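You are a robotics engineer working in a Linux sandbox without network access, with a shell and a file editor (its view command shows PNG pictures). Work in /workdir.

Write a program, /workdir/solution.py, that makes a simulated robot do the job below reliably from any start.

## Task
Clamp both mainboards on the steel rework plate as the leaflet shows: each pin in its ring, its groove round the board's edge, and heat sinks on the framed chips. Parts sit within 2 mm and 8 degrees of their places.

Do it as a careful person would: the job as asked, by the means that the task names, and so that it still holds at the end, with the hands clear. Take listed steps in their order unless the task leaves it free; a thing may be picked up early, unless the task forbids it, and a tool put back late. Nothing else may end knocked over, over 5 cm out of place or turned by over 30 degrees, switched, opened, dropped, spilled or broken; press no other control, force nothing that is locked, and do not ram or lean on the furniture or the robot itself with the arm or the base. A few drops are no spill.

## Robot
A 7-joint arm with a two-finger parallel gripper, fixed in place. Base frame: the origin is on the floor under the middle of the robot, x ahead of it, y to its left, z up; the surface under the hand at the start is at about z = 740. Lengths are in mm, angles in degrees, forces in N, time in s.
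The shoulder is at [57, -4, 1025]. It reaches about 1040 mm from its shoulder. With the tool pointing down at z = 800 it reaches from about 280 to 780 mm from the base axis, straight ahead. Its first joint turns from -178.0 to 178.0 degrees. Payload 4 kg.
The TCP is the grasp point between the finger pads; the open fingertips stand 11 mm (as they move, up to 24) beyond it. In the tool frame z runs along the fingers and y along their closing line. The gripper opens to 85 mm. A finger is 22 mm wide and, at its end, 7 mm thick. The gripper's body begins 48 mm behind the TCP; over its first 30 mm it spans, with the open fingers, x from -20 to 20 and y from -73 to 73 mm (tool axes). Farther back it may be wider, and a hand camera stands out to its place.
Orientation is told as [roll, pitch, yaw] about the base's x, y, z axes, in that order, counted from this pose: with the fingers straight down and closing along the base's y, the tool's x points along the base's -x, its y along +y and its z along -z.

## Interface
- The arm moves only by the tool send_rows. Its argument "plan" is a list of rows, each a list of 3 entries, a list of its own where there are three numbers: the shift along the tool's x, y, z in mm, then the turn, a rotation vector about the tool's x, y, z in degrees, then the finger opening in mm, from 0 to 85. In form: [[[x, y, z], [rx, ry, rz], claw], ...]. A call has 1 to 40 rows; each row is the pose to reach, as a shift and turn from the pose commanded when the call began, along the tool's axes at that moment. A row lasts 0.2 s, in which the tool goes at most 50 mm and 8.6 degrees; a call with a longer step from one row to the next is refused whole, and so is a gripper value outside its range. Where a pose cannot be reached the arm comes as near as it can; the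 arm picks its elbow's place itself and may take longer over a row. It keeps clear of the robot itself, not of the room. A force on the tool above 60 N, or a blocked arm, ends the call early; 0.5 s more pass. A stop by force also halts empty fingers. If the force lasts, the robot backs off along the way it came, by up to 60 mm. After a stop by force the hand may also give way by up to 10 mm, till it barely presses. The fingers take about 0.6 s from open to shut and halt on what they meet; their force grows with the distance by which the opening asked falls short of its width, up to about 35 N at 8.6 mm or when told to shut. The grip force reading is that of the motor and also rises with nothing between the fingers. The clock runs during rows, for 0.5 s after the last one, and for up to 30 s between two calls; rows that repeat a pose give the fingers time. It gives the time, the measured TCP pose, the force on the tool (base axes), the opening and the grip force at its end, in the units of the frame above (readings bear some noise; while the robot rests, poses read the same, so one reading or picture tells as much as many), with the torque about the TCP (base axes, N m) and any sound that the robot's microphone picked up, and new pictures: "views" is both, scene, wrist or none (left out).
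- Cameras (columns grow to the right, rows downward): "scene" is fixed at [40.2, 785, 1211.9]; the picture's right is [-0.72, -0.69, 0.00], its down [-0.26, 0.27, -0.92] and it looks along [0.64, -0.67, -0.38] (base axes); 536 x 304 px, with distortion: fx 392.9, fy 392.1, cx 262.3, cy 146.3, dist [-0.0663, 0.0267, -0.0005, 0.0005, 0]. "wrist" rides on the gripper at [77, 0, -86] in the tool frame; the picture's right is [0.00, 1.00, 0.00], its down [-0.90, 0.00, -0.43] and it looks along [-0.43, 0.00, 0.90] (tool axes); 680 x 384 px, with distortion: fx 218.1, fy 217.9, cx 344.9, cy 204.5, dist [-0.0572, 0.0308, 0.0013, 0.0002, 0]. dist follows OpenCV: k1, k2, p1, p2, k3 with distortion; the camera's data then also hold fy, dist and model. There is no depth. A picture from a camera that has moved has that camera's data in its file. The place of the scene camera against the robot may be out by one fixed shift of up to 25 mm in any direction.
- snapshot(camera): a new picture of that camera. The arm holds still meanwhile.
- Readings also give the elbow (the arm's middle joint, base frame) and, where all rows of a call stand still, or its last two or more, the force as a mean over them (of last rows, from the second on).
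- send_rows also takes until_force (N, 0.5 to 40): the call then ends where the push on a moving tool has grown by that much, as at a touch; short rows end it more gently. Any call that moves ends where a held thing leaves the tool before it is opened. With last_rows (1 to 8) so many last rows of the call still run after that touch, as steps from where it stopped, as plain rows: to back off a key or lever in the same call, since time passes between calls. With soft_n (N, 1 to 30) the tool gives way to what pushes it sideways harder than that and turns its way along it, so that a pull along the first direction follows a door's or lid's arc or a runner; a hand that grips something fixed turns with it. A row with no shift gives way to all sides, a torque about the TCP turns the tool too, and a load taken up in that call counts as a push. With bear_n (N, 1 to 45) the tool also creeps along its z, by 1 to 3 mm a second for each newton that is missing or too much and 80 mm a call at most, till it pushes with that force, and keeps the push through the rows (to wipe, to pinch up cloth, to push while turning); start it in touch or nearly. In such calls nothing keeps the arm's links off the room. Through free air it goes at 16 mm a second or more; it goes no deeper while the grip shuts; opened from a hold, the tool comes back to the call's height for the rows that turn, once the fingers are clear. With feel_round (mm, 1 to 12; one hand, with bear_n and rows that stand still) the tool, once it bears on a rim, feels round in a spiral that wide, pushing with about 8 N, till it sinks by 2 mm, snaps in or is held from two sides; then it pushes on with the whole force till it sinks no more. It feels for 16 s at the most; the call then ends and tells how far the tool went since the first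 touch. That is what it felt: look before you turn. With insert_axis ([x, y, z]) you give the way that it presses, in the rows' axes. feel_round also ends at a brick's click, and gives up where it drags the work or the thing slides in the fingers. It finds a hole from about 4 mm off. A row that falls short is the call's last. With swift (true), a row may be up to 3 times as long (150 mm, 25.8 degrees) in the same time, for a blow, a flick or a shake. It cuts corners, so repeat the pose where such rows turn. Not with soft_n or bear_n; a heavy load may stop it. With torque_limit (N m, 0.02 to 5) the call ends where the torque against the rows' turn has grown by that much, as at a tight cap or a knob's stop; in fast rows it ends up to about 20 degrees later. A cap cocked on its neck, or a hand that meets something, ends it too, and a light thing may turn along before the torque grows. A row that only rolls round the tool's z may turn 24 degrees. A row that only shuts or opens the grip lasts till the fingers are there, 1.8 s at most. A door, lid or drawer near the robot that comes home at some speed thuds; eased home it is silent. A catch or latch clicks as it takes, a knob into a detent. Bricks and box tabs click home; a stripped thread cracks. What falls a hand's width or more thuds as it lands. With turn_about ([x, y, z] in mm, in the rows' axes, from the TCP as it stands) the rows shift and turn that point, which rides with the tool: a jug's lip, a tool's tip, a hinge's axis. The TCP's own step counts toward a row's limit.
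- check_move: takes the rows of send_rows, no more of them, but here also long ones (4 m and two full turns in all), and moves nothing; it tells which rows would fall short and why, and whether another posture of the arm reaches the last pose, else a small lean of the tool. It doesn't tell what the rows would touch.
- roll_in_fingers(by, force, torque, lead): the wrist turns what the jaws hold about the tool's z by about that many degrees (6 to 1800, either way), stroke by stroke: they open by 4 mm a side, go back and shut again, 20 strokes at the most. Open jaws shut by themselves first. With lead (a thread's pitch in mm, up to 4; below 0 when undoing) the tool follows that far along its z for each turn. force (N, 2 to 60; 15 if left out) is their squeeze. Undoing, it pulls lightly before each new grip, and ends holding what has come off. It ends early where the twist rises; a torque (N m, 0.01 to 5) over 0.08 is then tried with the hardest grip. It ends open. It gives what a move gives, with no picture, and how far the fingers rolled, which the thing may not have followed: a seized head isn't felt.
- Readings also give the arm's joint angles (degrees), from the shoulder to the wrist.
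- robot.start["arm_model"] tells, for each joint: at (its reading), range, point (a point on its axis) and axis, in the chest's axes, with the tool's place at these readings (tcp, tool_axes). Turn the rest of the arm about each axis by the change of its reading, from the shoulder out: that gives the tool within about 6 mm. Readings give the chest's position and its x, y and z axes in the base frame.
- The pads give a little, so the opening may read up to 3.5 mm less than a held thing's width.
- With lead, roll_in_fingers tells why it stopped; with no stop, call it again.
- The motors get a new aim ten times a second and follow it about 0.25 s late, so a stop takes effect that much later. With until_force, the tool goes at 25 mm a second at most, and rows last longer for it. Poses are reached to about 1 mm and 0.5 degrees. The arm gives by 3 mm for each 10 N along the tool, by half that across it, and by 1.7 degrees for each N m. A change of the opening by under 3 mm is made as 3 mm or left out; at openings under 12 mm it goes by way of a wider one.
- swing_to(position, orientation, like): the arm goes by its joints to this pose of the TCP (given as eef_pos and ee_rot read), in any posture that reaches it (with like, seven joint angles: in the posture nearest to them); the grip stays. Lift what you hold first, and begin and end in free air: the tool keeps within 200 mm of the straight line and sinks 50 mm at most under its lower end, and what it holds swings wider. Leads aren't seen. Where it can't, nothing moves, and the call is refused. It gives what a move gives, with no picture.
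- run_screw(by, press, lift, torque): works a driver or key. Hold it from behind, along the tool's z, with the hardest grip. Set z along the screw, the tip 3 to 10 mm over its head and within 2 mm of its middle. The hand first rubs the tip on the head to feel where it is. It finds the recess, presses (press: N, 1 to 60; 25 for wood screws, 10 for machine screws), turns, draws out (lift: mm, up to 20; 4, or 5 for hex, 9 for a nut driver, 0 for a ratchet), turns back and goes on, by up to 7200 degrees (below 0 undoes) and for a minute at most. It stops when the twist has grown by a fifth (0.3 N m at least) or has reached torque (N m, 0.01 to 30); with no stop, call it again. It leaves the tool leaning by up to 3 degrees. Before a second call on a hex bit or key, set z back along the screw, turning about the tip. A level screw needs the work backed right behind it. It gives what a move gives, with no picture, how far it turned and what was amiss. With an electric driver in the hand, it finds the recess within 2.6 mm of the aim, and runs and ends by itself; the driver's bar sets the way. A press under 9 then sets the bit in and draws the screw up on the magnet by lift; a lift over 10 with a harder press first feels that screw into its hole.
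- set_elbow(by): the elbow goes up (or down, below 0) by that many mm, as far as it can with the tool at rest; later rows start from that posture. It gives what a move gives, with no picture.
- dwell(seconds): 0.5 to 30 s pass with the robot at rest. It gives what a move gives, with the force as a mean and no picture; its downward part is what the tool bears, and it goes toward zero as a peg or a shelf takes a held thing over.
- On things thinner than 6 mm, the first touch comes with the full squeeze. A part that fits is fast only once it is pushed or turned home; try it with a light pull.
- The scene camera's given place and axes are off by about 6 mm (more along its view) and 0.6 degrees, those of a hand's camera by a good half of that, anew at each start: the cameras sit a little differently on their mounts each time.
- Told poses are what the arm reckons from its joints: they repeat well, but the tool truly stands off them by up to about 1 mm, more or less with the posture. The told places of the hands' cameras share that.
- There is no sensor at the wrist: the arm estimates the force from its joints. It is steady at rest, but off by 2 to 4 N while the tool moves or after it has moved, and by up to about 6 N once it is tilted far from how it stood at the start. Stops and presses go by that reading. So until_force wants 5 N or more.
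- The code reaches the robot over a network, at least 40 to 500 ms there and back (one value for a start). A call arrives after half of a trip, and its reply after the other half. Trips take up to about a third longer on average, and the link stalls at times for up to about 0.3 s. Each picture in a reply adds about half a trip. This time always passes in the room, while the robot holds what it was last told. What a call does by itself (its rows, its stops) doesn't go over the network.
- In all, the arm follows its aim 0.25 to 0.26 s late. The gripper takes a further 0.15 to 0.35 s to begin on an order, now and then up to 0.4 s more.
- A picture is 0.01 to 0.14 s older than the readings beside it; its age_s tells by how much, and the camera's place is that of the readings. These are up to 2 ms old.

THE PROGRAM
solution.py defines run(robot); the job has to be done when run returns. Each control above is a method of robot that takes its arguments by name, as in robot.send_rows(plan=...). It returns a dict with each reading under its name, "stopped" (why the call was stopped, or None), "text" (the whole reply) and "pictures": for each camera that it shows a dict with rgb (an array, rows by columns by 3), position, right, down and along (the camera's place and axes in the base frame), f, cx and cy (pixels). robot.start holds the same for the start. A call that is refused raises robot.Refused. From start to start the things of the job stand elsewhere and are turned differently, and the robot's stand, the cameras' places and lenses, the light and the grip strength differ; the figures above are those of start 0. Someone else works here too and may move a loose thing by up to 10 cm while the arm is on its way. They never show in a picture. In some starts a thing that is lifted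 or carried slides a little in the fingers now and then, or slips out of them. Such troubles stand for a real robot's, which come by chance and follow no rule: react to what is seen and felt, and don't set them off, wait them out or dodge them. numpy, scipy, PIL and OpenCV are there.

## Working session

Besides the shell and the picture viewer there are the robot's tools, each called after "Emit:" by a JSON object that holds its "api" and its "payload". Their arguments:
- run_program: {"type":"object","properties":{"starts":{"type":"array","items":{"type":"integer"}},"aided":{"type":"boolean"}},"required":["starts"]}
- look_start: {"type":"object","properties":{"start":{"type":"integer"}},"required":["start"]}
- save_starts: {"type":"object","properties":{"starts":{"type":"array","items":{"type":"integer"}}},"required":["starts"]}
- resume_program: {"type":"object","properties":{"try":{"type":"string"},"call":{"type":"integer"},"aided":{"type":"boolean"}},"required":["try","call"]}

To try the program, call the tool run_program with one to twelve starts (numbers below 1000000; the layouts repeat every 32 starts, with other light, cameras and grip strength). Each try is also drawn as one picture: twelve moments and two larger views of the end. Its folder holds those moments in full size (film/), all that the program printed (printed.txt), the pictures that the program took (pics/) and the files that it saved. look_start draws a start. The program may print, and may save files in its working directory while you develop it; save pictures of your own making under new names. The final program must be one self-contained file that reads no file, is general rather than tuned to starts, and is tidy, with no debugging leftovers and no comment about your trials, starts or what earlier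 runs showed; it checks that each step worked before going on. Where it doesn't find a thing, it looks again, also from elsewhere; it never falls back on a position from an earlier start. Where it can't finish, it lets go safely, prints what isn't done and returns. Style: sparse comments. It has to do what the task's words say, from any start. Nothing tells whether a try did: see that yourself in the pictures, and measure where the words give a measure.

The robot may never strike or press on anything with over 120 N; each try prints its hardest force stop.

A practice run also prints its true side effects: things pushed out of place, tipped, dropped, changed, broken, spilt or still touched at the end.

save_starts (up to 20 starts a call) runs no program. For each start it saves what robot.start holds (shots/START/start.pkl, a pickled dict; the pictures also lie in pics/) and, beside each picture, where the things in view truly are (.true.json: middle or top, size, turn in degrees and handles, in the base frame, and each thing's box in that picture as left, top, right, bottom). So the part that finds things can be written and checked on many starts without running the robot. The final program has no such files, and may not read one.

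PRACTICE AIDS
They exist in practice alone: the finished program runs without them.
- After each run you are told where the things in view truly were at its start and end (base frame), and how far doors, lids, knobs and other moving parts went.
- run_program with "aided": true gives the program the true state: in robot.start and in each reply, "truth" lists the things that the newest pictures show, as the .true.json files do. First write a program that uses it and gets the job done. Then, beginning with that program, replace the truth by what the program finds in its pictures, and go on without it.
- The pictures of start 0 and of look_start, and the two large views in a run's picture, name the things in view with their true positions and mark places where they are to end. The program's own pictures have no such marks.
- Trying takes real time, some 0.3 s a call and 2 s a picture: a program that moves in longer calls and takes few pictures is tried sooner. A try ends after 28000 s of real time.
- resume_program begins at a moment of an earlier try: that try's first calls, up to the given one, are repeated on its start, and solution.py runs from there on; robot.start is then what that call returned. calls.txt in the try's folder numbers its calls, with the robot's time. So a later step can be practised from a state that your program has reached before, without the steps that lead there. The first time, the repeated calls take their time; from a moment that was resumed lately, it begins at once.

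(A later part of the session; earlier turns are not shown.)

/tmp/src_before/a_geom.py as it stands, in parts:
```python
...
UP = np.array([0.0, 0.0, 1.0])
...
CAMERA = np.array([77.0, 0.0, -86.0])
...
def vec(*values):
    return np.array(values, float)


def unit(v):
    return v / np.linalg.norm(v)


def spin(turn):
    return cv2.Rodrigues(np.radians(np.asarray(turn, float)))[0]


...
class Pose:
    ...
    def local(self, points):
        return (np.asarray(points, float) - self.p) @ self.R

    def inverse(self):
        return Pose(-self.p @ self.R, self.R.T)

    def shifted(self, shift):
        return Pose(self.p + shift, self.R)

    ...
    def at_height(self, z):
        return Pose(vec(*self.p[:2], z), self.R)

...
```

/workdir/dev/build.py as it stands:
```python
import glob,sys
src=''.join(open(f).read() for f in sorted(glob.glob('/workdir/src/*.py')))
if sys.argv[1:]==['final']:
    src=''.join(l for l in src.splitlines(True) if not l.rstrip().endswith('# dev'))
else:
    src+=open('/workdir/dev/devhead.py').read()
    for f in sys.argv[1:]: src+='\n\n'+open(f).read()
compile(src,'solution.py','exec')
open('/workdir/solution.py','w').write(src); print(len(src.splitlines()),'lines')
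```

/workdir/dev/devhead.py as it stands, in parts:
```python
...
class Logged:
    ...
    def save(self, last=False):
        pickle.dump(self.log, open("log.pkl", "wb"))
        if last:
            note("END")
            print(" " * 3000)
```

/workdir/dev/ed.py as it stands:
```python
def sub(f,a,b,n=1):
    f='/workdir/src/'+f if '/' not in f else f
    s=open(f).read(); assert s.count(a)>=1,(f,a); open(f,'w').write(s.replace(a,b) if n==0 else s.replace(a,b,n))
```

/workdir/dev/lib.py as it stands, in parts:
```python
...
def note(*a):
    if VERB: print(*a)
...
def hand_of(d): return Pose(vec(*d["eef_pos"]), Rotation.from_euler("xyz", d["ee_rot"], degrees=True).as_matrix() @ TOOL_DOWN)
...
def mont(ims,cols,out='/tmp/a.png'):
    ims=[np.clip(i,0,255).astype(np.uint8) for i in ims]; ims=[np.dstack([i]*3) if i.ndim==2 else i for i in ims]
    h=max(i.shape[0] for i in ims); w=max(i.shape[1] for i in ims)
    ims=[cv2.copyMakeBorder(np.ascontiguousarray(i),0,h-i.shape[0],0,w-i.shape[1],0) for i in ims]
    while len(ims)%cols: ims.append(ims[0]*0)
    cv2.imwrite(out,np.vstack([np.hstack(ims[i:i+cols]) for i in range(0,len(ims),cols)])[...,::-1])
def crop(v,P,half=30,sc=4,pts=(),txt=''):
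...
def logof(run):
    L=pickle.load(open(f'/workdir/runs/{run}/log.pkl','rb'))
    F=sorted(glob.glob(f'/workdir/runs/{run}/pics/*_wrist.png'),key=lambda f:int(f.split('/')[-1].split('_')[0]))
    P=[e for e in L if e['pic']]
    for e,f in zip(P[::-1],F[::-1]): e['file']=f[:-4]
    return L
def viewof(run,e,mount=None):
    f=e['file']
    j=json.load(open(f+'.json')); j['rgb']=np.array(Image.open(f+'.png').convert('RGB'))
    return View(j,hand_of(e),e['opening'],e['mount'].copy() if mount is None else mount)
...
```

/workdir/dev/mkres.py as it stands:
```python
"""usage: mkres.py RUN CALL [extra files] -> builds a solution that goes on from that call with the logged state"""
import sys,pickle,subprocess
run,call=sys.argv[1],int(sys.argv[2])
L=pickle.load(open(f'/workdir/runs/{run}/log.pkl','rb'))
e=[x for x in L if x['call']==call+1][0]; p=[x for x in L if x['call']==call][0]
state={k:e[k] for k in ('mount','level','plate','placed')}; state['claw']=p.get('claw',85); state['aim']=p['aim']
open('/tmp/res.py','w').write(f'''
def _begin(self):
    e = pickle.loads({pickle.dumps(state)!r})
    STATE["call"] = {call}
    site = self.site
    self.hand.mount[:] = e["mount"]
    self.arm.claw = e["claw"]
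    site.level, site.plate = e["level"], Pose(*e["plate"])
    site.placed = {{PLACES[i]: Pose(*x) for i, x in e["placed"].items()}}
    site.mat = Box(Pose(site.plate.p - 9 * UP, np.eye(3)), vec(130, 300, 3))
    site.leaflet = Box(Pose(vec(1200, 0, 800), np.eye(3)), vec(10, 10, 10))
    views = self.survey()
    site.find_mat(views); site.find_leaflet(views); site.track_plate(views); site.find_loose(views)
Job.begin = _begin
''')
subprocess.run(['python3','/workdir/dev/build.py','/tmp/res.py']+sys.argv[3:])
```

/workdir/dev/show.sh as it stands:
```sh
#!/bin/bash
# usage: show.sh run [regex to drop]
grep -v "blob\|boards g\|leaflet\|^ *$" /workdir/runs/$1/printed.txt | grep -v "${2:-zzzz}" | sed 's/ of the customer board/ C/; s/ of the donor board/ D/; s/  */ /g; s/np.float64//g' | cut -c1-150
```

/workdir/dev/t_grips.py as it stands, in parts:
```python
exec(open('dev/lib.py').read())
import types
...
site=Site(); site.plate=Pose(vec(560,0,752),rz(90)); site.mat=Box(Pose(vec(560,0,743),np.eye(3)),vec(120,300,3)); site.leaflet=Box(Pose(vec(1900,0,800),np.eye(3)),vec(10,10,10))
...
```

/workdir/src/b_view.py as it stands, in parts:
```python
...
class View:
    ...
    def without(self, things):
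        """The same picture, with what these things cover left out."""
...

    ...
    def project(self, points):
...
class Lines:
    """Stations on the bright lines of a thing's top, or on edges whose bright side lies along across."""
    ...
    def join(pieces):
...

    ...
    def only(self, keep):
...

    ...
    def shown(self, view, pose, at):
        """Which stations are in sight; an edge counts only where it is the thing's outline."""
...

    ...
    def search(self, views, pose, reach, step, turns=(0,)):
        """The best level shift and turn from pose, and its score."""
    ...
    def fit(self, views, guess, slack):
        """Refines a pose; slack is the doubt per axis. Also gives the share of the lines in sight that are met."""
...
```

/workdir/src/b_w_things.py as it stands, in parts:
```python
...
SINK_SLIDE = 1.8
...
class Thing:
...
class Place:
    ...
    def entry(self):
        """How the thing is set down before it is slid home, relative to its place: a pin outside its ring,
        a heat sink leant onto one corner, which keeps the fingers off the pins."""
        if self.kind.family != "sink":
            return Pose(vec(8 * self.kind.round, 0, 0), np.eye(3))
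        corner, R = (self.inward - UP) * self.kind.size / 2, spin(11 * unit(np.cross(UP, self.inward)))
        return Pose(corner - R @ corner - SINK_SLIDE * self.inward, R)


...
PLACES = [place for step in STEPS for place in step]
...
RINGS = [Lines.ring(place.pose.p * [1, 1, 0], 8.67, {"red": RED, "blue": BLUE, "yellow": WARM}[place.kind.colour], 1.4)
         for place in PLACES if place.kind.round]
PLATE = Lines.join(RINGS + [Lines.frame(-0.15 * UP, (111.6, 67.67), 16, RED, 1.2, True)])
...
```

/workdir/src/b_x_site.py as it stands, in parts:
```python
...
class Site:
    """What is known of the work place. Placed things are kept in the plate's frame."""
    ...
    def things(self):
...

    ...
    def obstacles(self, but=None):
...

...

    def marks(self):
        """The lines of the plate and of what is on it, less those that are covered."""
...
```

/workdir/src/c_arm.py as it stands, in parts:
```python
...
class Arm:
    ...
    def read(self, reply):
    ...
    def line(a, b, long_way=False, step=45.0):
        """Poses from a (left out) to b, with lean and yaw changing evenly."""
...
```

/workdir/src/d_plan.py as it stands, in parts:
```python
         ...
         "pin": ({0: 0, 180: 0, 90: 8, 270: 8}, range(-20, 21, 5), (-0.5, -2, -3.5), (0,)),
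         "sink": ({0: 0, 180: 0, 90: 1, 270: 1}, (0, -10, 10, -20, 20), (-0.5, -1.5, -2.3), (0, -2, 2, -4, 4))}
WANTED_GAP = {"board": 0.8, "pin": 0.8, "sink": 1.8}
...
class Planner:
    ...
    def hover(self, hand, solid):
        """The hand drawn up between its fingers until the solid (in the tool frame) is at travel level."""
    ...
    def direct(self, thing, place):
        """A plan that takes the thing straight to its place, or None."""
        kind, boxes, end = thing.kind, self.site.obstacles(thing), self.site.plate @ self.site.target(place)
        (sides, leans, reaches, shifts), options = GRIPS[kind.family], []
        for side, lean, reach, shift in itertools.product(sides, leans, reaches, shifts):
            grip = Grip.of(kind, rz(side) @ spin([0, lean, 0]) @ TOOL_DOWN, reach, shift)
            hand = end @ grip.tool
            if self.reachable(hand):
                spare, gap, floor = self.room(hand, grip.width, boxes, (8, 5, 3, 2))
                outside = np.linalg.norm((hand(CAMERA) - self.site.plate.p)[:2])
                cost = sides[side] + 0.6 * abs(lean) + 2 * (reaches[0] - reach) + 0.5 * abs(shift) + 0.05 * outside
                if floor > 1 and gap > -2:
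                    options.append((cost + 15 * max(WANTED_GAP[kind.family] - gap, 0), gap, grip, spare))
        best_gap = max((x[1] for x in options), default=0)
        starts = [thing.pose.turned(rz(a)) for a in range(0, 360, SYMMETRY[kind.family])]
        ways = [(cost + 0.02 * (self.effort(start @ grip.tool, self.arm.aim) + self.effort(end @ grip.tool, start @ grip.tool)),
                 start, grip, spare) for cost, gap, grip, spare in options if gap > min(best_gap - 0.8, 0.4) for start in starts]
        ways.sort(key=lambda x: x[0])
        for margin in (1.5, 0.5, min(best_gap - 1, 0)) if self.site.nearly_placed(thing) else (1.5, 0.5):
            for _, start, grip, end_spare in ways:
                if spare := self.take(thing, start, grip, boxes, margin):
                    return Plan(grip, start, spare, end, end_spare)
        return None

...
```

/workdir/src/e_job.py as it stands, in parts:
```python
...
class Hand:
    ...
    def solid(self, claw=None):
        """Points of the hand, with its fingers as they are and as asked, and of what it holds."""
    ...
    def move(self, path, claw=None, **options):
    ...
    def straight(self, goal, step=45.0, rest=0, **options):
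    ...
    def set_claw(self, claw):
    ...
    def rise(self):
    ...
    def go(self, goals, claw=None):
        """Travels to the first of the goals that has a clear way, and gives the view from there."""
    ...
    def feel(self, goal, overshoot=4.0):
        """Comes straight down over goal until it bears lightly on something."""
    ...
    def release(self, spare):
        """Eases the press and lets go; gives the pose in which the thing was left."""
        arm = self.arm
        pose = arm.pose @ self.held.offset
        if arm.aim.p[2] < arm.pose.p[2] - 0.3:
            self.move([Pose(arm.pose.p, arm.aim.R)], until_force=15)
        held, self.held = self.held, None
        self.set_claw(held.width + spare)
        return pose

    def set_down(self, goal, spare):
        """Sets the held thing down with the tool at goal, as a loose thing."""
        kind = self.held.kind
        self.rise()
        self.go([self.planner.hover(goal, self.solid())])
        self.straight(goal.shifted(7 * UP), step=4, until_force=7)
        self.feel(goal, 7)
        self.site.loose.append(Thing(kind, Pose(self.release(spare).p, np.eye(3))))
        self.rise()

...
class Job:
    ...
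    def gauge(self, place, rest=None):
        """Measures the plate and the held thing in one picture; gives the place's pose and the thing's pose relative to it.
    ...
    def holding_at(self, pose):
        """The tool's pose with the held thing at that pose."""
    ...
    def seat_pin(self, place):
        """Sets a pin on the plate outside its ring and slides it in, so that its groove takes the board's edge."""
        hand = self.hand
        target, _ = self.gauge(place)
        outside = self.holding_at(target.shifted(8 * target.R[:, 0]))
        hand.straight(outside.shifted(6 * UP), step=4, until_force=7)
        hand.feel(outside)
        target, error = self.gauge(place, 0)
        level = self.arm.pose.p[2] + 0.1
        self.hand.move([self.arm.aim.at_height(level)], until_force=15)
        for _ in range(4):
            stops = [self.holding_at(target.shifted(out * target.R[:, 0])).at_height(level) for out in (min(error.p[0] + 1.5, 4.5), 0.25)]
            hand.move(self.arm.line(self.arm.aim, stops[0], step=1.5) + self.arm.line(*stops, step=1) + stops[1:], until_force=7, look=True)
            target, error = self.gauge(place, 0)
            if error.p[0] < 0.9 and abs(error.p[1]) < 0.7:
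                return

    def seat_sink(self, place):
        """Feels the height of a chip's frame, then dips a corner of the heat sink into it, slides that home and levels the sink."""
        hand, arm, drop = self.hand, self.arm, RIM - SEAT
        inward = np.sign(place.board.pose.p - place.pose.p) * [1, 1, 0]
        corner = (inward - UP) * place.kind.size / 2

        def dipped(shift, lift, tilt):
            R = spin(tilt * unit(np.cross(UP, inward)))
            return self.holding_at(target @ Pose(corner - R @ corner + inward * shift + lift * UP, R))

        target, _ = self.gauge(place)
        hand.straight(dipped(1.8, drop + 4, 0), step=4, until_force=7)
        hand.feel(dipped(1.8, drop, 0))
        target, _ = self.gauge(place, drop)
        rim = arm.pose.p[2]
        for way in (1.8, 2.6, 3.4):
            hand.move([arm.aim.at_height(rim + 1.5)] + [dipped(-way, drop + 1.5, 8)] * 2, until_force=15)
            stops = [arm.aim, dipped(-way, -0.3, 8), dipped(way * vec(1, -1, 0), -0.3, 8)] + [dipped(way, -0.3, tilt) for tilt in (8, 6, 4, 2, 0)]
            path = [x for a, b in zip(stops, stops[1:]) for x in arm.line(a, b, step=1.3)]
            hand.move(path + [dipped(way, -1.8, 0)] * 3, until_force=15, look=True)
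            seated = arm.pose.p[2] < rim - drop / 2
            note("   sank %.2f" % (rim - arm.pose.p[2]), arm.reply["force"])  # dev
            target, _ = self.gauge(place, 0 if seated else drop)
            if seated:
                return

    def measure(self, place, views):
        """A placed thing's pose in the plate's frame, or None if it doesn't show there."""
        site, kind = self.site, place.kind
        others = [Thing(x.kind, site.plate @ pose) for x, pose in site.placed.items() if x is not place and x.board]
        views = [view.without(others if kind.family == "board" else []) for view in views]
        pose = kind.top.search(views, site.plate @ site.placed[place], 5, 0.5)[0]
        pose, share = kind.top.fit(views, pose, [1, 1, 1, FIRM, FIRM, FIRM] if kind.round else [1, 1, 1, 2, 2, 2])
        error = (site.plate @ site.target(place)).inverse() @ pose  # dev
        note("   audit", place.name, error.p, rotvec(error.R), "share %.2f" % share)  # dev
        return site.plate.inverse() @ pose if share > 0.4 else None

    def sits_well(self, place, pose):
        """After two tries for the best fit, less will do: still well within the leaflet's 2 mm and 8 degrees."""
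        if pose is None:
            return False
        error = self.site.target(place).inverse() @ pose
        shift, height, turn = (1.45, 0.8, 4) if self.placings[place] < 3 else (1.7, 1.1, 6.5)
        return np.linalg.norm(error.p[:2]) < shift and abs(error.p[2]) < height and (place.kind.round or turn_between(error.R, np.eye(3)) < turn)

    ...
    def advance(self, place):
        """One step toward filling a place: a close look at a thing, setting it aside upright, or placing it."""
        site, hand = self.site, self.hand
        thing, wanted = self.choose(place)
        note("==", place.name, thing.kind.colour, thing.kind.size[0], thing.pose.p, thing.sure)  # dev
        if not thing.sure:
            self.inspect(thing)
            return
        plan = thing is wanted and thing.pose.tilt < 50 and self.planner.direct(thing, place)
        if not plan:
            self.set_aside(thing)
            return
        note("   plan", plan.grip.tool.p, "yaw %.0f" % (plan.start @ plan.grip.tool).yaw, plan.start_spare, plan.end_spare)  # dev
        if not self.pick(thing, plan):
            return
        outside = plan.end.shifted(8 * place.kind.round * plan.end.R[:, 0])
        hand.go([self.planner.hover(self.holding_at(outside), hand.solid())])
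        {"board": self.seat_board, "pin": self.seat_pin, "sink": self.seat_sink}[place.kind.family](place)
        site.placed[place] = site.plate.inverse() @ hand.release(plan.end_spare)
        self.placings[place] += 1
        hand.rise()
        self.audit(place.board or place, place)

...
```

```bash
cd /workdir && cat > /tmp/p7.py <<'EOF'
exec(open('dev/ed.py').read())
sub('b_w_things.py','spin(11 * unit(np.cross','spin(14 * unit(np.cross')
sub('d_plan.py','(0, -10, 10, -20, 20), (-0.5, -1.5, -2.3), (0, -2, 2, -4, 4))}','(0,), (-0.5, -1.5, -2.3), (0, -3, 3))}')
sub('d_plan.py','''        kind, boxes, end = thing.kind, self.site.obstacles(thing), self.site.plate @ self.site.target(place)
''','''        kind, boxes, end = thing.kind, self.site.obstacles(thing), self.site.plate @ self.site.target(place)
        if kind.family == "sink":
            end = end @ place.entry()
''')
s=open('src/e_job.py').read()
a=s.index('    def seat_sink(self, place):'); b=s.index('    def measure(self')
s=s[:a]+'''    def seat_sink(self, place):
        """Dips a corner of a heat sink into the chip's frame and slides it home, side by side. Let go, the sink settles flat."""
        hand, arm = self.hand, self.arm
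        target, _ = self.gauge(place)
        hand.straight(self.holding_at(target @ place.entry()).shifted(6 * UP), step=4, until_force=7)
        hand.feel(self.holding_at(target @ place.entry()))
        target, _ = self.gauge(place)
        entry = self.holding_at(target @ place.entry()).at_height(arm.pose.p[2] - 0.6)
        stops = [arm.aim.at_height(entry.p[2])] + [entry.shifted(2 * SINK_SLIDE * target.R @ (place.inward * sides)) for sides in ([1, 0, 0], [1, 1, 0])]
        hand.move(stops[:1] + [x for a, b in zip(stops, stops[1:]) for x in arm.line(a, b, step=1.2)] + stops[-1:], until_force=15)
        note("   slid", target.local(arm.pose.p) - target.local(entry.p), arm.reply["force"])  # dev

'''+s[b:]
open('src/e_job.py','w').write(s)
sub('e_job.py','''        outside = self.holding_at(target.shifted(8 * target.R[:, 0]))
''','''        outside = self.holding_at(target @ place.entry())
''')
sub('e_job.py','''        outside = plan.end.shifted(8 * place.kind.round * plan.end.R[:, 0])
        hand.go([self.planner.hover(self.holding_at(outside), hand.solid())])
''','''        hand.go([self.planner.hover(self.holding_at(site.plate @ site.target(place) @ place.entry()), hand.solid())])
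''')
sub('e_job.py','''        site.placed[place] = site.plate.inverse() @ hand.release(plan.end_spare)
''','''        hand.release(plan.end_spare)
        site.placed[place] = site.target(place)
''')
sub('e_job.py','''        """Eases the press and lets go; gives the pose in which the thing was left."""
        arm = self.arm
        pose = arm.pose @ self.held.offset
''','''        """Eases the press and lets go."""
        arm = self.arm
''')
sub('e_job.py','''        self.set_claw(held.width + spare)
        return pose
''','''        self.set_claw(held.width + spare)
''')
sub('e_job.py','''        kind = self.held.kind
        self.rise()''','''        held = self.held
        self.rise()''')
sub('e_job.py','''        self.site.loose.append(Thing(kind, Pose(self.release(spare).p, np.eye(3))))
''','''        self.site.loose.append(Thing(held.kind, Pose(self.arm.pose(held.offset.p), np.eye(3))))
        self.release(spare)
''')
sub('e_job.py','''        shift, height, turn = (1.45, 0.8, 4) if self.placings[place] < 3 else (1.7, 1.1, 6.5)''','''        shift, height, turn = (1.45, 0.6, 3.5) if self.placings[place] < 3 else (1.7, 1.1, 6.5)''')
EOF
python3 /tmp/p7.py && python3 dev/t_grips.py | sed 's/np.float64//g' | grep -v " -\?3 \[" ; python3 dev/mkres.py 016_start27 198
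```

```text
large heat sink of the customer board
   0 0 [2.  2.7 2.7] [2.9 3.7 3.7] [3.6 4.5 4.5]
   90 0 [0.2 0.6 1.3] [1.1 1.5 2.1] [1.8 2.2 2.8]
small heat sink of the customer board
   0 0 [-0.8  0.3  1.6] [0.  1.1 2.3] [0.8 1.9 3. ]
   90 0 [-0.8  0.5  1.9] [0.1 1.3 2.6] [0.8 2.  3.2]
large heat sink of the donor board
   0 0 [0.1 1.7 2.7] [1.  2.5 3.7] [1.8 3.2 4.4]
   90 0 [2.7 2.7 1. ] [3.7 2.8 1.2] [4.5 3.  1.6]
small heat sink of the donor board
   0 0 [-1.   0.2  0.9] [0.  1.2 1.8] [0.8 1.9 2.5]
   90 0 [0.6 0.8 1.4] [1.2 1.3 1.9] [1.7 1.8 2.4]
1650 lines
```

Emit:
{"api": "resume_program", "payload": {"try": "016_start27", "call": 198, "aided": true}}

```text
start 27: the program ran to its end; ended at 683 s after 140 calls; force stops 0; side effects: none; picture: runs/021_start27/film.png
truly, at the start (base frame, mm): customer mainboard middle [665.0, 285.0, 756.0], turned -90.0 degrees; donor mainboard middle [665.0, 380.0, 756.0], turned -90.0 degrees; steel rework plate middle [575.0, 115.0, 753.0], turned -90.0 degrees; red clamp pin middle [715.0, 47.0, 754.0], turned 3.0 degrees; red clamp pin middle [687.0, 95.0, 754.0], turned -136.0 degrees; blue clamp pin middle [429.0, 86.0, 748.0], turned 28.0 degrees; blue clamp pin middle [717.0, -162.0, 754.0], turned 99.0 degrees; yellow clamp pin middle [658.0, -140.0, 754.0], turned -81.0 degrees; red clamp pin middle [482.0, 39.0, 754.0], turned -171.0 degrees; red clamp pin middle [643.0, -20.0, 754.0], turned 111.0 degrees; blue clamp pin middle [698.0, 169.0, 754.0], turned -179.0 degrees; blue clamp pin middle [532.0, -220.0, 754.0], turned 29.0 degrees; large heat sink middle [579.0, 303.0, 751.0], turned -52.0 degrees; small heat sink middle [479.0, 102.0, 751.0], turned 10.0 degrees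; large heat sink middle [716.0, 461.0, 749.0], turned -84.0 degrees; small heat sink middle [407.0, 161.0, 745.0], turned 31.0 degrees
truly, at the end (base frame, mm): customer mainboard middle [572.0, 169.0, 758.0], turned -90.0 degrees; donor mainboard middle [573.0, 58.0, 758.0], turned -90.0 degrees; steel rework plate middle [573.0, 113.0, 753.0], turned -90.0 degrees; red clamp pin middle [534.0, 63.0, 760.0], turned 4.0 degrees; red clamp pin middle [612.0, 175.0, 760.0], turned -76.0 degrees; blue clamp pin middle [557.0, 141.0, 760.0], turned 28.0 degrees; blue clamp pin middle [579.0, 30.0, 760.0], turned -157.0 degrees; yellow clamp pin middle [588.0, 141.0, 760.0], turned -65.0 degrees; red clamp pin middle [533.0, 165.0, 760.0], turned -172.0 degrees; red clamp pin middle [613.0, 53.0, 760.0], turned 126.0 degrees; blue clamp pin middle [574.0, 196.0, 760.0], turned 167.0 degrees; blue clamp pin middle [573.0, 86.0, 760.0], turned 60.0 degrees; large heat sink middle [587.0, 175.0, 763.0], turned -90.0 degrees; small heat sink middle [552.0, 161.0, 763.0], turned -90.0 degrees; large heat sink middle [557.0, 54.0, 763.0], turned -90.0 degrees; small heat sink middle [594.0, 50.0, 763.0], turned 89.0 degrees
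```

```bash
cd /workdir; dev/show.sh 021_start27 "in sight\|upright\|gripped\|audit.*pin\|audit.*board \[\|plate moved\|recognise" | cut -c1-125 | head -90; dev/show.sh 021_start27 | grep "audit.*pin" | tail -9
```

```text
[202 406] == large heat sink C copper 16.0 [579.71 303.51 753.87] False
[205 413] == large heat sink C copper 16.0 [580.13 302.83 751.37] True
[205 413] plan [ 0. 0. 25.82] yaw -53 12 8
[210 426] held share 1.00
[210 426] gauge in hand [-0.85 0. 0. ] error [-1.84 -3.53 25.7 ] [10.01 9.84 -0.09]
[213 432] feel -0.48 -0.48 [-2.5, 0.2, 4.8]
[213 432] held share 1.00
[213 432] gauge in hand [0.28 0. 0. ] error [-1.03 0.2 2.12] [10.01 9.84 -0.1 ]
[214 434] slid [ 2.64 -2.71 0.2 ] [1.7, 1.5, 1.3]
[218 441] == small heat sink C copper 11.0 [480.06 102.19 753.87] False
[221 446] == small heat sink C copper 11.0 [479.57 102.32 751.37] True
[221 446] plan [ 0. 0. 26.7] yaw 10 12 2
[226 460] held share 0.80
[226 460] gauge in hand [-1.32 -0. 0. ] error [-0.2 2.28 23.41] [ -9.88 -10.07 0.24]
[229 466] feel -0.32 -0.32 [-0.8, -0.9, 5.5]
[229 466] held share 0.80
[229 466] gauge in hand [-0.06 -0. -0. ] error [ 0.87 -0.21 1.41] [-9.91 -9.94 -0.14]
[230 468] slid [-3.14 2.5 0.3 ] [-3.9, -3.3, 3.3]
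[236 485] AMISS red pin C
[236 485] == red pin C red 15.0 [616.88 176.27 760.02] True
[236 485] plan [ 0. 0. 26.35] yaw 0 12 8
[242 495] held share 1.00
[242 495] gauge in hand [0.74 0.36 0. ] error [ 7.4 -0.58 27.37] [ 0. -0. -0.16]
[245 500] feel -0.33 -0.43 [-3.2, -0.8, 2.9]
[245 500] held share 1.00
[245 500] gauge in hand [ 0.39 -0.15 -0.15] error [ 7.96 -0.25 -0. ] [-0. -0. -0.21]
[247 503] held share 1.00
[247 503] gauge in hand [-0.38 -0.3 -0.07] error [ 0.54 -0.23 -0. ] [-0. -0. -0.27]
[253 515] AMISS blue pin C
[253 515] == blue pin C blue 15.0 [576.9 200.24 759.81] True
[253 515] plan [ 0. 0. 26.35] yaw -75 12 8
[260 530] held share 1.00
[260 530] gauge in hand [-0.89 -0.47 0. ] error [10.86 -2.51 28.22] [-0. -0.1 -0.5]
[263 536] feel 0.22 0.12 [-3.3, 0.4, 4.8]
[263 536] held share 1.00
[263 536] gauge in hand [ 0.4 -0.2 -0.36] error [ 7.44 -1.14 -0. ] [-0.3 0.3 -0.23]
[265 541] held share 1.00
[265 541] gauge in hand [-0.37 0.16 0.01] error [ 0.11 0.18 -0. ] [-0.3 0.2 -0.06]
[269 549] == large heat sink D copper 16.0 [717.8 457.76 747.87] False
[272 557] == large heat sink D copper 16.0 [717.27 461.31 748.22] True
[272 557] restage [17.05 0. 12.59] slants 34 50 end tilt 20 [507. 353. 753.78]
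[280 576] feel -0.84 -0.94 [-1.1, -2.7, 5.3]
[283 580] == large heat sink D copper 16.0 [507.53 352.65 753.24] False
[286 586] == large heat sink D copper 16.0 [509.28 349.15 751.37] True
[286 586] plan [ 3. 0. 25.82] yaw 100 12 8
[291 596] held share 0.60
[291 596] gauge in hand [ 0. -0. 0.] error [ 0.55 3.52 23.95] [-9.77 -9.98 0.4 ]
[294 601] feel 0.18 0.18 [-2.0, -0.2, 4.1]
[294 601] held share 0.80
[294 601] gauge in hand [ 0.95 0. -0. ] error [-0.52 0.19 2.58] [-9.9 -9.95 -0.06]
[295 604] slid [-2.54 2.03 0.3 ] [-5.2, -1.5, 2.4]
[301 616] AMISS red pin D
[301 616] == red pin D red 15.0 [617.18 54.22 759.89] True
[301 616] plan [ 0. 0. 26.35] yaw -14 12 8
[307 625] held share 1.00
[307 625] gauge in hand [0.61 0.02 0. ] error [10.91 1.54 27.6 ] [-0.1 -0.2 0.69]
[310 631] feel -0.00 -0.10 [-3.1, 0.1, 3.6]
[310 631] held share 1.00
[310 631] gauge in hand [-0.37 0.33 0.07] error [ 7.95 -0.41 0. ] [-0.1 -0.2 -0.06]
[312 634] held share 1.00
[312 634] gauge in hand [-0.17 -0.29 0.56] error [0.69 0.48 0. ] [-0.1 -0.2 0.07]
[316 641] == small heat sink D copper 11.0 [410.58 164.82 747.87] False
[319 648] == small heat sink D copper 11.0 [407.45 160.92 745.37] True
[319 648] plan [ 0. 0. 25.9] yaw -60 12 2
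[324 659] held share 0.33
[324 659] gauge in hand [ 0. 0. -0.] error [-2.94 0.53 22.94] [ 9.91 -9.94 -0.46]
[327 665] feel -0.48 -0.48 [-1.5, 0.6, 4.1]
[327 665] held share 0.33
[327 665] gauge in hand [ 0. 0. -0.] error [0.91 0.26 1.54] [10.05 -9.89 0.04]
[328 668] slid [-2. -2.48 0.3 ] [1.8, -3.0, 2.2]
Both boards are clamped and all heat sinks are in place.
[338 683] END
[335 678] audit yellow pin C [ 0.73 -0.01 -0.22] [0. 0. 0.01] share 0.83
[335 678] audit blue pin C [ 0.53 0.39 -0.05] [-0. 0. -0.07] share 1.00
[335 678] audit red pin C [ 0.62 -0.1 0.04] [0. 0. 0.14] share 1.00
[335 678] audit red pin C [ 0.78 -0.04 -0.05] [-0. -0. 0.] share 0.89
[335 678] audit blue pin C [-0.01 0.1 0.03] [0. 0. 0.] share 1.00
[337 681] audit blue pin D [ 0.61 -0.31 0.04] [-0. 0. -0.2] share 1.00
[337 681] audit blue pin D [0.52 0.25 0.04] [0. 0. 0.04] share 1.00
[337 681] audit red pin D [ 0.68 -0.06 0.02] [-0. 0. 0.04] share 1.00
[337 681] audit red pin D [0.8 0.83 0.15] [ 0. -0. -0.] share 0.95
```

```bash
cd /workdir && dev/show.sh 021_start27 | grep "^\[21[78] \|^\[23[3-6] \|^\[24[2-7] \|^\[25[0-3] \|^\[29[89] " | grep "audit\|plate moved" | cut -c1-100; cat > dev/t_truth.py <<'EOF'
exec(open('dev/lib.py').read())
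run,a,b=sys.argv[1],int(sys.argv[2]),int(sys.argv[3])
last={}
for e in logof(run):
    if 'eef_pos' not in e: continue
    T=e.get('truth',[]) if e['pic'] else []
    out=[]
    for t in T:
        c=np.array(t['centre'])
        same=[(np.linalg.norm(c-v[0]),k) for k,v in last.items() if k[0]==t['name']]
        d,k=min(same) if same else (99,None)
        if d>14: k=(t['name'],len(last))
        elif d>1.5 or abs(t['tilt']-last[k][1])>1: out.append((t['name'][:9],t['centre'],(c-last[k][0]).tolist(),t['tilt']))
        last[k]=(c,t['tilt'])
    if a<=e['call']<=b: print(e['call'],'pic' if e['pic'] else '   ',hand_of(e).p,e.get('claw'),e['force'],e.get('sound') or '',out)
EOF
python3 dev/t_truth.py 021_start27 227 253
```

```text
[217 439] plate moved [-0.11 -0.02 -0.3 ] [0.02 0.08 0.04] share [0.8]
[218 441] plate moved [ 0.01 -0.57 -0.02] [ 0.12 0.01 -0.11] share [0.79]
[218 441] audit customer board [-0.09 -0.27 0.06] [ 0.1 0.35 -0.22] share 0.92
[218 441] audit yellow pin C [ 0.35 -0.22 -0.03] [-0. 0. 0.01] share 1.00
[218 441] audit blue pin C [0.37 0.31 0.03] [ 0. 0. -0.07] share 1.00
[218 441] audit blue pin C [ 0.72 -0.17 0.13] [ 0. -0. -0.15] share 1.00
[218 441] audit red pin C [ 0.1 0.03 -0.01] [0. 0. 0.11] share 1.00
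[218 441] audit red pin C [ 0.75 -0.11 0.04] [-0. 0. 0.14] share 1.00
[218 441] audit large heat sink C [ 0.21 -0.37 0.1 ] [-0.05 0.09 -0.67] share 0.80
[233 473] plate moved [-0.76 1.97 1.67] [0.46 0.01 0.14] share [0.47 0.46]
[234 477] plate moved [ 0.23 -2.73 1.67] [-0.33 0.08 0.04] share [0.35 0.37]
[234 477] audit customer board [-0.16 0.01 -0.08] [ 0.77 0.08 -0.38] share 0.66
[234 477] audit yellow pin C [ 0.63 -0.47 -0.09] [-0. 0. 0.01] share 0.90
[234 477] audit blue pin C [ 0.62 0.34 -0.06] [ 0. 0. -0.07] share 0.98
[234 477] audit blue pin C [1.22 0.19 0.12] [-0. 0. -0.15] share 1.00
[234 477] audit red pin C [ 2.53 -0.72 0.14] [0. 0. 0.11] share 0.98
[234 477] audit red pin C [0.41 0.46 0.15] [-0. 0. 0.14] share 1.00
[234 477] audit large heat sink C [-0.34 0.28 -0.16] [ 0.4 0.05 -0.43] share 0.77
[234 477] audit small heat sink C [-0.23 1.06 0.06] [-0.29 -0.21 -1.35] share 0.83
[235 483] plate moved [-0.51 1.33 0.95] [ 0.26 -0.17 0.2 ] share [0.68]
[236 485] plate moved [ 1.24 -0.44 0.27] [ 0.01 0.49 -0.36] share [0.75]
[236 485] audit red pin C [ 2.53 -0.72 0.14] [0. 0. 0.11] share 0.98
[242 495] plate moved [-0.16 0.71 0.39] [ 0.03 0.15 -0.06] share [0.8]
[245 500] plate moved [-0.18 0.18 0.19] [-0.04 0.12 0.05] share [0.82]
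[247 503] plate moved [-0.1 -0.3 0.25] [0.06 0.17 0.05] share [0.83]
[250 508] plate moved [ 0.6 -0.52 0.25] [-0.05 0.4 -0.04] share [0.76]
[251 510] plate moved [-1.1 -0.02 0.62] [0.05 0.3 0.12] share [0.73]
[251 510] audit customer board [-0.07 0.08 -0.2 ] [-0.78 -0.2 -0.31] share 0.84
[251 510] audit yellow pin C [ 0.6 -0.31 0.03] [-0. 0. 0.01] share 1.00
[251 510] audit blue pin C [0.6 0.38 0.1 ] [-0. 0. -0.07] share 1.00
[251 510] audit blue pin C [1.67 0.25 0.09] [ 0. 0. -0.15] share 1.00
[251 510] audit red pin C [0.58 0.26 0.04] [-0. -0. 0.14] share 0.96
[251 510] audit large heat sink C [-0.36 -0.29 0.06] [ 0.15 -0.15 -0.24] share 0.81
[251 510] audit small heat sink C [-0.18 0.44 0.01] [-0.05 -0.42 -1.35] share 0.89
[251 510] audit red pin C [ 0.2 -0.22 0.11] [-0. -0. 0.] share 0.86
[252 513] plate moved [0.33 1.48 0.55] [ 0.15 0.37 -0.29] share [0.7]
[253 515] plate moved [-0.18 -1.88 0.53] [-0.07 0.38 0.24] share [0.82]
[253 515] audit blue pin C [ 1.62 0.19 -0.06] [-0. 0. -0.15] share 0.95
[298 609] plate moved [ 0.4 0.43 -0.42] [ 0.03 -0.04 0.06] share [0.74]
[299 610] plate moved [-0.1 -0.64 0.4 ] [ 0.04 0. -0.04] share [0.7]
[299 610] audit donor board [ 0.2 -0. -0.06] [ 0.14 -0.01 0.05] share 0.94
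[299 610] audit blue pin D [ 0.34 -0.11 -0.03] [-0. -0. -0.2] share 1.00
[299 610] audit blue pin D [ 0.64 0.24 -0. ] [-0. 0. 0.04] share 1.00
[299 610] audit red pin D [2.35 0.71 0.01] [-0. -0. 0.22] share 1.00
[299 610] audit red pin D [ 0.66 -0.06 -0.01] [0. 0. 0.04] share 1.00
[299 610] audit large heat sink D [0.18 0.22 0.11] [ 1. 0.59 -0.93] share 0.83
227     [559.5 165.4 797.6] 6.0 [-0.4, -0.3, 0.7]  []
228     [559.7 165.5 791.1] 6.0 [0.3, -0.7, 2.0]  []
229 pic [559.7 165.5 791.1] 6.0 [-0.8, -0.9, 5.5]  []
230     [561.7 168.8 790.8] 6.0 [-3.9, -3.3, 3.3]  []
231     [561.7 168.8 790.9] 13.0 [-1.8, -1.0, -0.4]  []
232     [565.8 168.8 807.6] 13.0 [-1.3, -1.1, 0.4]  []
233 pic [653.8 248.6 804.3] 85.0 [-0.9, -0.3, -0.4]  [('red clamp', [617.0, 177.0, 760.0], [3.0, 0.0, 0.0], 0), ('small hea', [556.0, 164.0, 763.0], [1.0, 2.0, -2.0], 0)]
234 pic [498.9 240.5 790.7] 85.0 [-0.1, -0.8, 0.4]  []
235 pic [497.4 241.4 790.6] 85.0 [-2.9, 0.0, -0.5]  []
236 pic [507.2  93.5 790.3] 85.0 [-0.3, 1.2, 0.0]  []
237 pic [616.7 176.6 803.5] 27.0 [-0.3, 0.4, -0.9]  []
238     [617.3 176.9 786.3] 27.0 [-1.4, -0.1, 0.0]  []
239     [617.2 177.  786.4] 10.0 [-0.7, 0.1, 0.5]  []
240     [623.  176.4 786.7] 10.0 [-3.1, -0.6, 0.3]  []
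241     [622.7 176.2 813.9] 10.0 [-1.7, -0.7, -1.7]  []
242 pic [622.1 176.9 814.2] 10.0 [-0.9, -1.1, -1.6]  []
243     [623.4 177.7 792.8] 10.0 [-2.4, -0.1, 0.0]  []
244     [622.3 177.3 786.5] 10.0 [-2.1, -0.5, -0.5]  []
245 pic [622.4 177.3 786.4] 10.0 [-3.2, -0.8, 2.9]  [('red clamp', [622.0, 178.0, 760.0], [5.0, 1.0, 0.0], 0)]
246     [622.4 177.3 786.5] 10.0 [-2.0, -0.4, -0.3]  []
247 pic [615.  177.1 786.5] 10.0 [-0.3, 0.6, 0.1]  [('red clamp', [615.0, 178.0, 760.0], [-7.0, 0.0, 0.0], 0)]
248     [615.  177.2 786.4] 23.0 [-0.3, 0.6, 0.4]  []
249     [615.  177.3 803.9] 23.0 [-1.5, -0.1, -1.7]  []
250 pic [503.7  88.7 803.8] 85.0 [0.1, -0.1, 0.3]  []
251 pic [473.7 192.5 790.3] 85.0 [-1.0, -0.9, -0.9]  []
252 pic [654.  102.9 790.8] 85.0 [-0.2, -0.6, -1.9]  []
253 pic [555.2  69.9 790.5] 85.0 [-1.6, -0.9, 0.1]  []
```

```bash
cd /workdir && cat > dev/x3.py <<'EOF'
def run(robot):
    robot = Logged(robot)
    job = Job(robot)
    robot.job = job
    hand, arm = job.hand, job.arm
    arm.claw = 6
    def tell(tag):
        d = robot.send_rows(plan=[[[0, 0, 0], [0, 0, 0], arm.claw]], views="both")
        note(tag, arm.pose.p, arm.reply["force"], arm.opening, [(t["name"][:5], t["centre"], t["tilt"]) for t in d["truth"] if np.hypot(t["centre"][0] - 575, t["centre"][1] - 171) < 60 and "donor" not in t["name"]])
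    tell("start")
    hand.move([arm.aim] * 2, 13); tell("open")
    hand.straight(arm.aim.shifted(vec(4, 0, 17)), step=6); tell("up")
    hand.move([arm.aim] * 2, 85); tell("wide")
    robot.save(True)
EOF
python3 dev/build.py dev/x3.py; python3 - <<'EOF'
exec(open('/workdir/dev/lib.py').read())
L={e['call']:e for e in logof('021_start27')}
ims=[]
for c in (233,234):
    v=viewof('021_start27',L[c]); s=Site(); s.plate=Pose(*L[c]['plate']); s.placed={PLACES[i]:Pose(*x) for i,x in L[c]['placed'].items()}
    ims.append(crop(v,s.plate(vec(-40,0,0)),110,3,[s.plate(s.marks().points)]))
mont(ims,2)
EOF
```

```text
1650 lines
```

Emit:
{"api": "resume_program", "payload": {"try": "021_start27", "call": 230, "aided": true}}

```text
start 27: the program ran to its end; ended at 477 s after 7 calls; force stops 0; side effects: none; picture: runs/022_start27/film.png
truly, at the start (base frame, mm): customer mainboard middle [665.0, 285.0, 756.0], turned -90.0 degrees; donor mainboard middle [665.0, 380.0, 756.0], turned -90.0 degrees; steel rework plate middle [575.0, 115.0, 753.0], turned -90.0 degrees; red clamp pin middle [715.0, 47.0, 754.0], turned 3.0 degrees; red clamp pin middle [687.0, 95.0, 754.0], turned -136.0 degrees; blue clamp pin middle [429.0, 86.0, 748.0], turned 28.0 degrees; blue clamp pin middle [717.0, -162.0, 754.0], turned 99.0 degrees; yellow clamp pin middle [658.0, -140.0, 754.0], turned -81.0 degrees; red clamp pin middle [482.0, 39.0, 754.0], turned -171.0 degrees; red clamp pin middle [643.0, -20.0, 754.0], turned 111.0 degrees; blue clamp pin middle [698.0, 169.0, 754.0], turned -179.0 degrees; blue clamp pin middle [532.0, -220.0, 754.0], turned 29.0 degrees; large heat sink middle [579.0, 303.0, 751.0], turned -52.0 degrees; small heat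 sink middle [479.0, 102.0, 751.0], turned 10.0 degrees; large heat sink middle [716.0, 461.0, 749.0], turned -84.0 degrees; small heat sink middle [407.0, 161.0, 745.0], turned 31.0 degrees
truly, at the end (base frame, mm): customer mainboard middle [576.0, 172.0, 758.0], turned -90.0 degrees; donor mainboard middle [575.0, 60.0, 758.0], turned -90.0 degrees; steel rework plate middle [575.0, 115.0, 753.0], turned -90.0 degrees; red clamp pin middle [536.0, 65.0, 760.0], turned 4.0 degrees; red clamp pin middle [617.0, 177.0, 760.0], turned -75.0 degrees; blue clamp pin middle [560.0, 143.0, 760.0], turned 28.0 degrees; blue clamp pin middle [582.0, 32.0, 760.0], turned -157.0 degrees; yellow clamp pin middle [591.0, 144.0, 760.0], turned -65.0 degrees; red clamp pin middle [536.0, 167.0, 760.0], turned -172.0 degrees; red clamp pin middle [615.0, 54.0, 760.0], turned 111.0 degrees; blue clamp pin middle [577.0, 200.0, 760.0], turned -179.0 degrees; blue clamp pin middle [575.0, 88.0, 760.0], turned 60.0 degrees; large heat sink middle [590.0, 178.0, 763.0], turned -90.0 degrees; small heat sink middle [556.0, 164.0, 763.0], turned -91.0 degrees; large heat sink middle [716.0, 461.0, 749.0], turned -86.0 degrees; small heat sink middle [407.0, 161.0, 745.0], turned 31.0 degrees
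```

```bash
cd /workdir && cat runs/022_start27/printed.txt | cut -c1-420 | grep -v "^ *$" | sed 's/\.0,/,/g; s/\.0\]/]/g'
```

```text
[1 469] start [561.5 168.9 790.6] [-3.9, -3.3, 3.3] 10.7 [('custo', [575, 172, 758], 0), ('steel', [575, 115, 753], 0), ('red c', [617, 177, 760], 0), ('blue ', [560, 143, 760], 0), ('yello', [591, 144, 760], 0), ('red c', [536, 167, 760], 0), ('blue ', [577, 200, 760], 0), ('large', [590, 178, 763], 0), ('small', [557, 165, 765], 16)]
[3 472] open [561.6 168.9 790.7] [-1.7, -1.2, -0.6] 13.3 [('custo', [576, 172, 758], 0), ('steel', [575, 115, 753], 0), ('red c', [617, 177, 760], 0), ('blue ', [560, 143, 760], 0), ('yello', [591, 144, 760], 0), ('red c', [536, 167, 760], 0), ('blue ', [577, 200, 760], 0), ('large', [590, 178, 763], 0), ('small', [556, 164, 764], 3)]
[5 474] up [566.5 168.9 807.7] [-1.8, -0.7, -1.2] 13.3 [('custo', [576, 172, 758], 0), ('steel', [575, 115, 753], 0), ('red c', [617, 177, 760], 0), ('blue ', [560, 143, 760], 0), ('yello', [591, 144, 760], 0), ('red c', [536, 167, 760], 0), ('blue ', [577, 200, 760], 0), ('large', [590, 178, 763], 0), ('small', [556, 164, 763], 0)]
[7 476] wide [566.5 169.1 807.4] [-1, 0.4, -0.5] 84.7 [('custo', [576, 172, 758], 0), ('steel', [575, 115, 753], 0), ('red c', [617, 177, 760], 0), ('blue ', [560, 143, 760], 0), ('yello', [591, 144, 760], 0), ('red c', [536, 167, 760], 0), ('blue ', [577, 200, 760], 0), ('large', [590, 178, 763], 0), ('small', [556, 164, 763], 0)]
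[7 476] END
```

View /tmp/a.png

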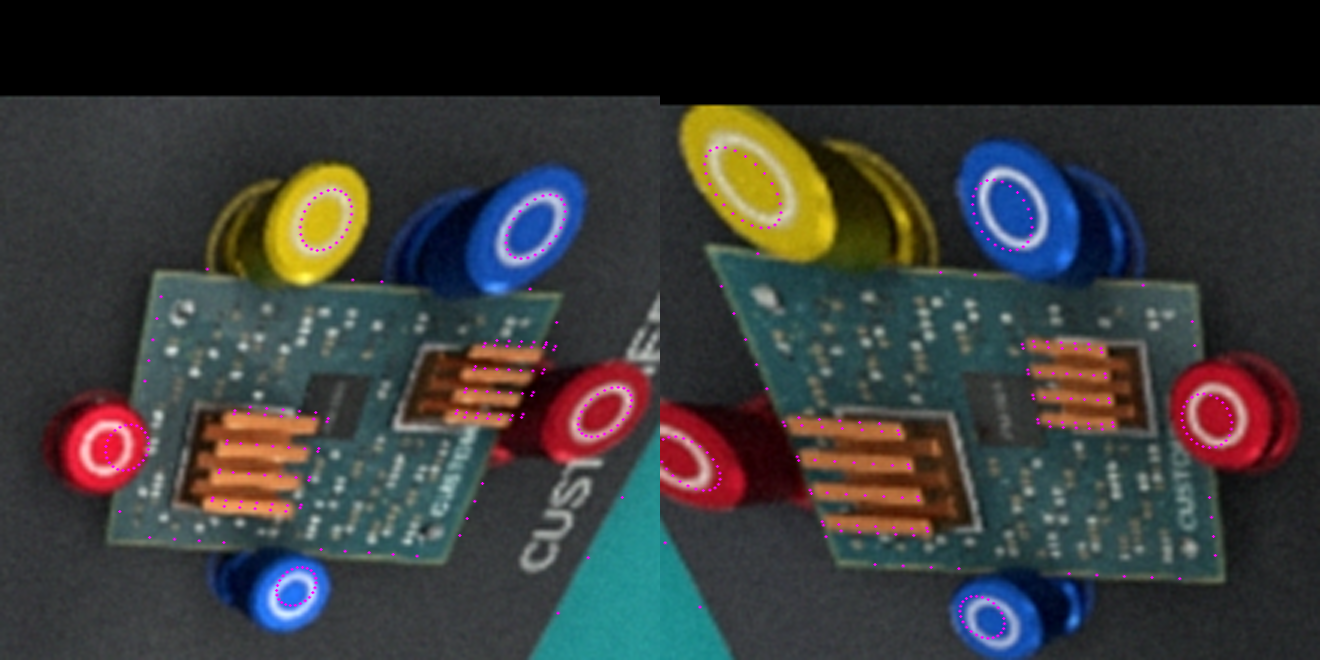

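```bash
cd /workdir && cat > dev/t_own.py <<'EOF'
exec(open('dev/lib.py').read())
VERB=False
run=sys.argv[1]; a,b=int(sys.argv[2]),int(sys.argv[3])
for e in logof(run):
    if e.get('file') and a<=e['call']<=b and not e['held'] and e['opening']>80 and len(e['placed'])>6:
        s=Site(); s.plate=Pose(*e['plate']); s.placed={PLACES[i]:Pose(*x) for i,x in e['placed'].items()}
        if np.linalg.norm((hand_of(e)(CAMERA)-s.plate.p)[:2])>170 or hand_of(e).p[2]>850: continue
        v=viewof(run,e); m=s.marks()
        own=m.only(m.points[:,2]<0.5)
        rings=Lines.join(RINGS)
        vv=v.without(s.things())
        full=PLATE
        seen=full.shown(vv,s.plate,vv.project(s.plate(full.points)))
        p1,s1=m.fit([v],m.search([v],s.plate,4.2,0.6,(-1,0,1))[0],[2,2,.7,.12,.12,1])
        p2,s2=full.fit([vv],full.search([vv],s.plate,4.2,0.6,(-1,0,1))[0],[2,2,.7,.12,.12,1])
        T=[t for t in e.get('truth',[]) if 'plate' in t['name']]
        print(e['call'],'edge',(seen&full.edge).sum(),'ring',(seen&~full.edge).sum(),'all',p1.p,'%.2f %.2f'%(p1.yaw,s1),'own',p2.p,'%.2f %.2f'%(p2.yaw,s2),T and T[0]['centre'][:2])
EOF
python3 dev/t_own.py 021_start27 200 340
```

```text
203 edge 14 ring 2 all [576.44 115.36 751.78] -89.65 0.91 own [576.71 116.21 751.81] -89.53 0.31 [575.0, 115.0]
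217 edge 7 ring 12 all [575.95 115.42 751.58] -89.57 0.80 own [576.42 115.23 751.88] -89.50 0.27 [575.0, 115.0]
218 edge 5 ring 7 all [575.38 115.41 751.86] -89.68 0.79 own [575.22 115.49 752.02] -89.82 0.29 [575.0, 115.0]
219 edge 26 ring 17 all [575.58 115.52 752.12] -89.73 0.92 own [575.76 115.67 752.07] -89.74 0.62 [575.0, 115.0]
221 edge 18 ring 4 all [575.68 115.37 752.51] -89.70 0.92 own [576.64 116.31 752.06] -90.04 0.38 [575.0, 115.0]
233 edge 7 ring 10 all [577.81 116.34 753.55] -89.56 0.47 own [576.79 115.74 751.75] -89.46 0.29 [575.0, 115.0]
234 edge 5 ring 10 all [575.08 116.09 753.54] -89.52 0.35 own [575.96 115.55 752.13] -89.73 0.29 [575.0, 115.0]
235 edge 15 ring 10 all [576.41 116.61 752.82] -89.32 0.68 own [576.17 115.35 751.46] -89.50 0.51 [575.0, 115.0]
236 edge 29 ring 13 all [575.99 115.36 752.14] -89.68 0.75 own [576.15 115.09 751.85] -89.65 0.58 [575.0, 115.0]
250 edge 30 ring 10 all [576.07 115.2  752.13] -89.68 0.76 own [576.27 114.82 752.17] -89.62 0.62 [576.0, 116.0]
251 edge 8 ring 11 all [576.05 116.29 752.49] -89.56 0.73 own [576.36 115.45 751.48] -89.49 0.29 [576.0, 116.0]
252 edge 21 ring 12 all [577.53 115.97 752.43] -89.86 0.70 own [576.8  115.2  751.34] -89.70 0.60 [576.0, 116.0]
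253 edge 28 ring 9 all [575.66 116.15 752.4 ] -89.61 0.82 own [576.38 115.63 751.35] -89.82 0.52 [576.0, 116.0]
268 edge 7 ring 9 all [575.36 114.18 752.02] -88.60 0.50 own [575.26 114.07 751.9 ] -88.94 0.36 [574.0, 114.0]
269 edge 5 ring 12 all [574.4  114.48 752.22] -88.77 0.52 own [574.58 113.9  751.84] -89.10 0.13 [574.0, 114.0]
298 edge 7 ring 6 all [575.66 113.41 751.46] -88.99 0.74 own [575.22 114.31 751.03] -89.01 0.33 [574.0, 114.0]
299 edge 6 ring 1 all [575.02 113.5  752.28] -89.03 0.70 own [575.53 112.83 751.75] -89.00 0.16 [574.0, 114.0]
300 edge 16 ring 11 all [575.01 113.15 752.69] -88.95 0.84 own [575.15 113.35 752.5 ] -88.76 0.44 [574.0, 114.0]
301 edge 27 ring 14 all [574.9  114.06 751.86] -88.83 0.86 own [575.07 114.35 751.77] -88.88 0.77 [574.0, 114.0]
315 edge 16 ring 10 all [573.73 112.31 752.54] -89.51 0.68 own [573.7  112.7  752.04] -89.59 0.51 [573.0, 113.0]
316 edge 20 ring 16 all [573.81 112.83 752.16] -89.44 0.60 own [573.75 112.86 751.97] -89.67 0.51 [573.0, 113.0]
317 edge 5 ring 3 all [573.99 112.26 751.01] -89.29 0.24 own [573.42 112.82 751.66] -89.56 0.20 [573.0, 113.0]
332 edge 16 ring 13 all [573.51 112.7  752.37] -89.50 0.81 own [573.62 112.73 752.24] -89.53 0.53 [573.0, 113.0]
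333 edge 20 ring 16 all [573.74 112.83 751.83] -89.49 0.76 own [573.92 112.86 751.81] -89.64 0.49 [573.0, 113.0]
334 edge 27 ring 13 all [573.87 112.98 751.99] -89.39 0.83 own [574.1  112.67 751.94] -89.66 0.75 [573.0, 113.0]
335 edge 8 ring 9 all [573.9  113.27 751.65] -89.42 0.82 own [574.08 113.21 751.36] -89.59 0.27 [573.0, 113.0]
336 edge 20 ring 16 all [573.51 113.05 751.82] -89.41 0.80 own [573.56 113.15 751.77] -89.60 0.47 [573.0, 113.0]
337 edge 16 ring 14 all [573.53 112.79 752.35] -89.51 0.85 own [573.6  112.9  752.15] -89.55 0.49 [573.0, 113.0]
```

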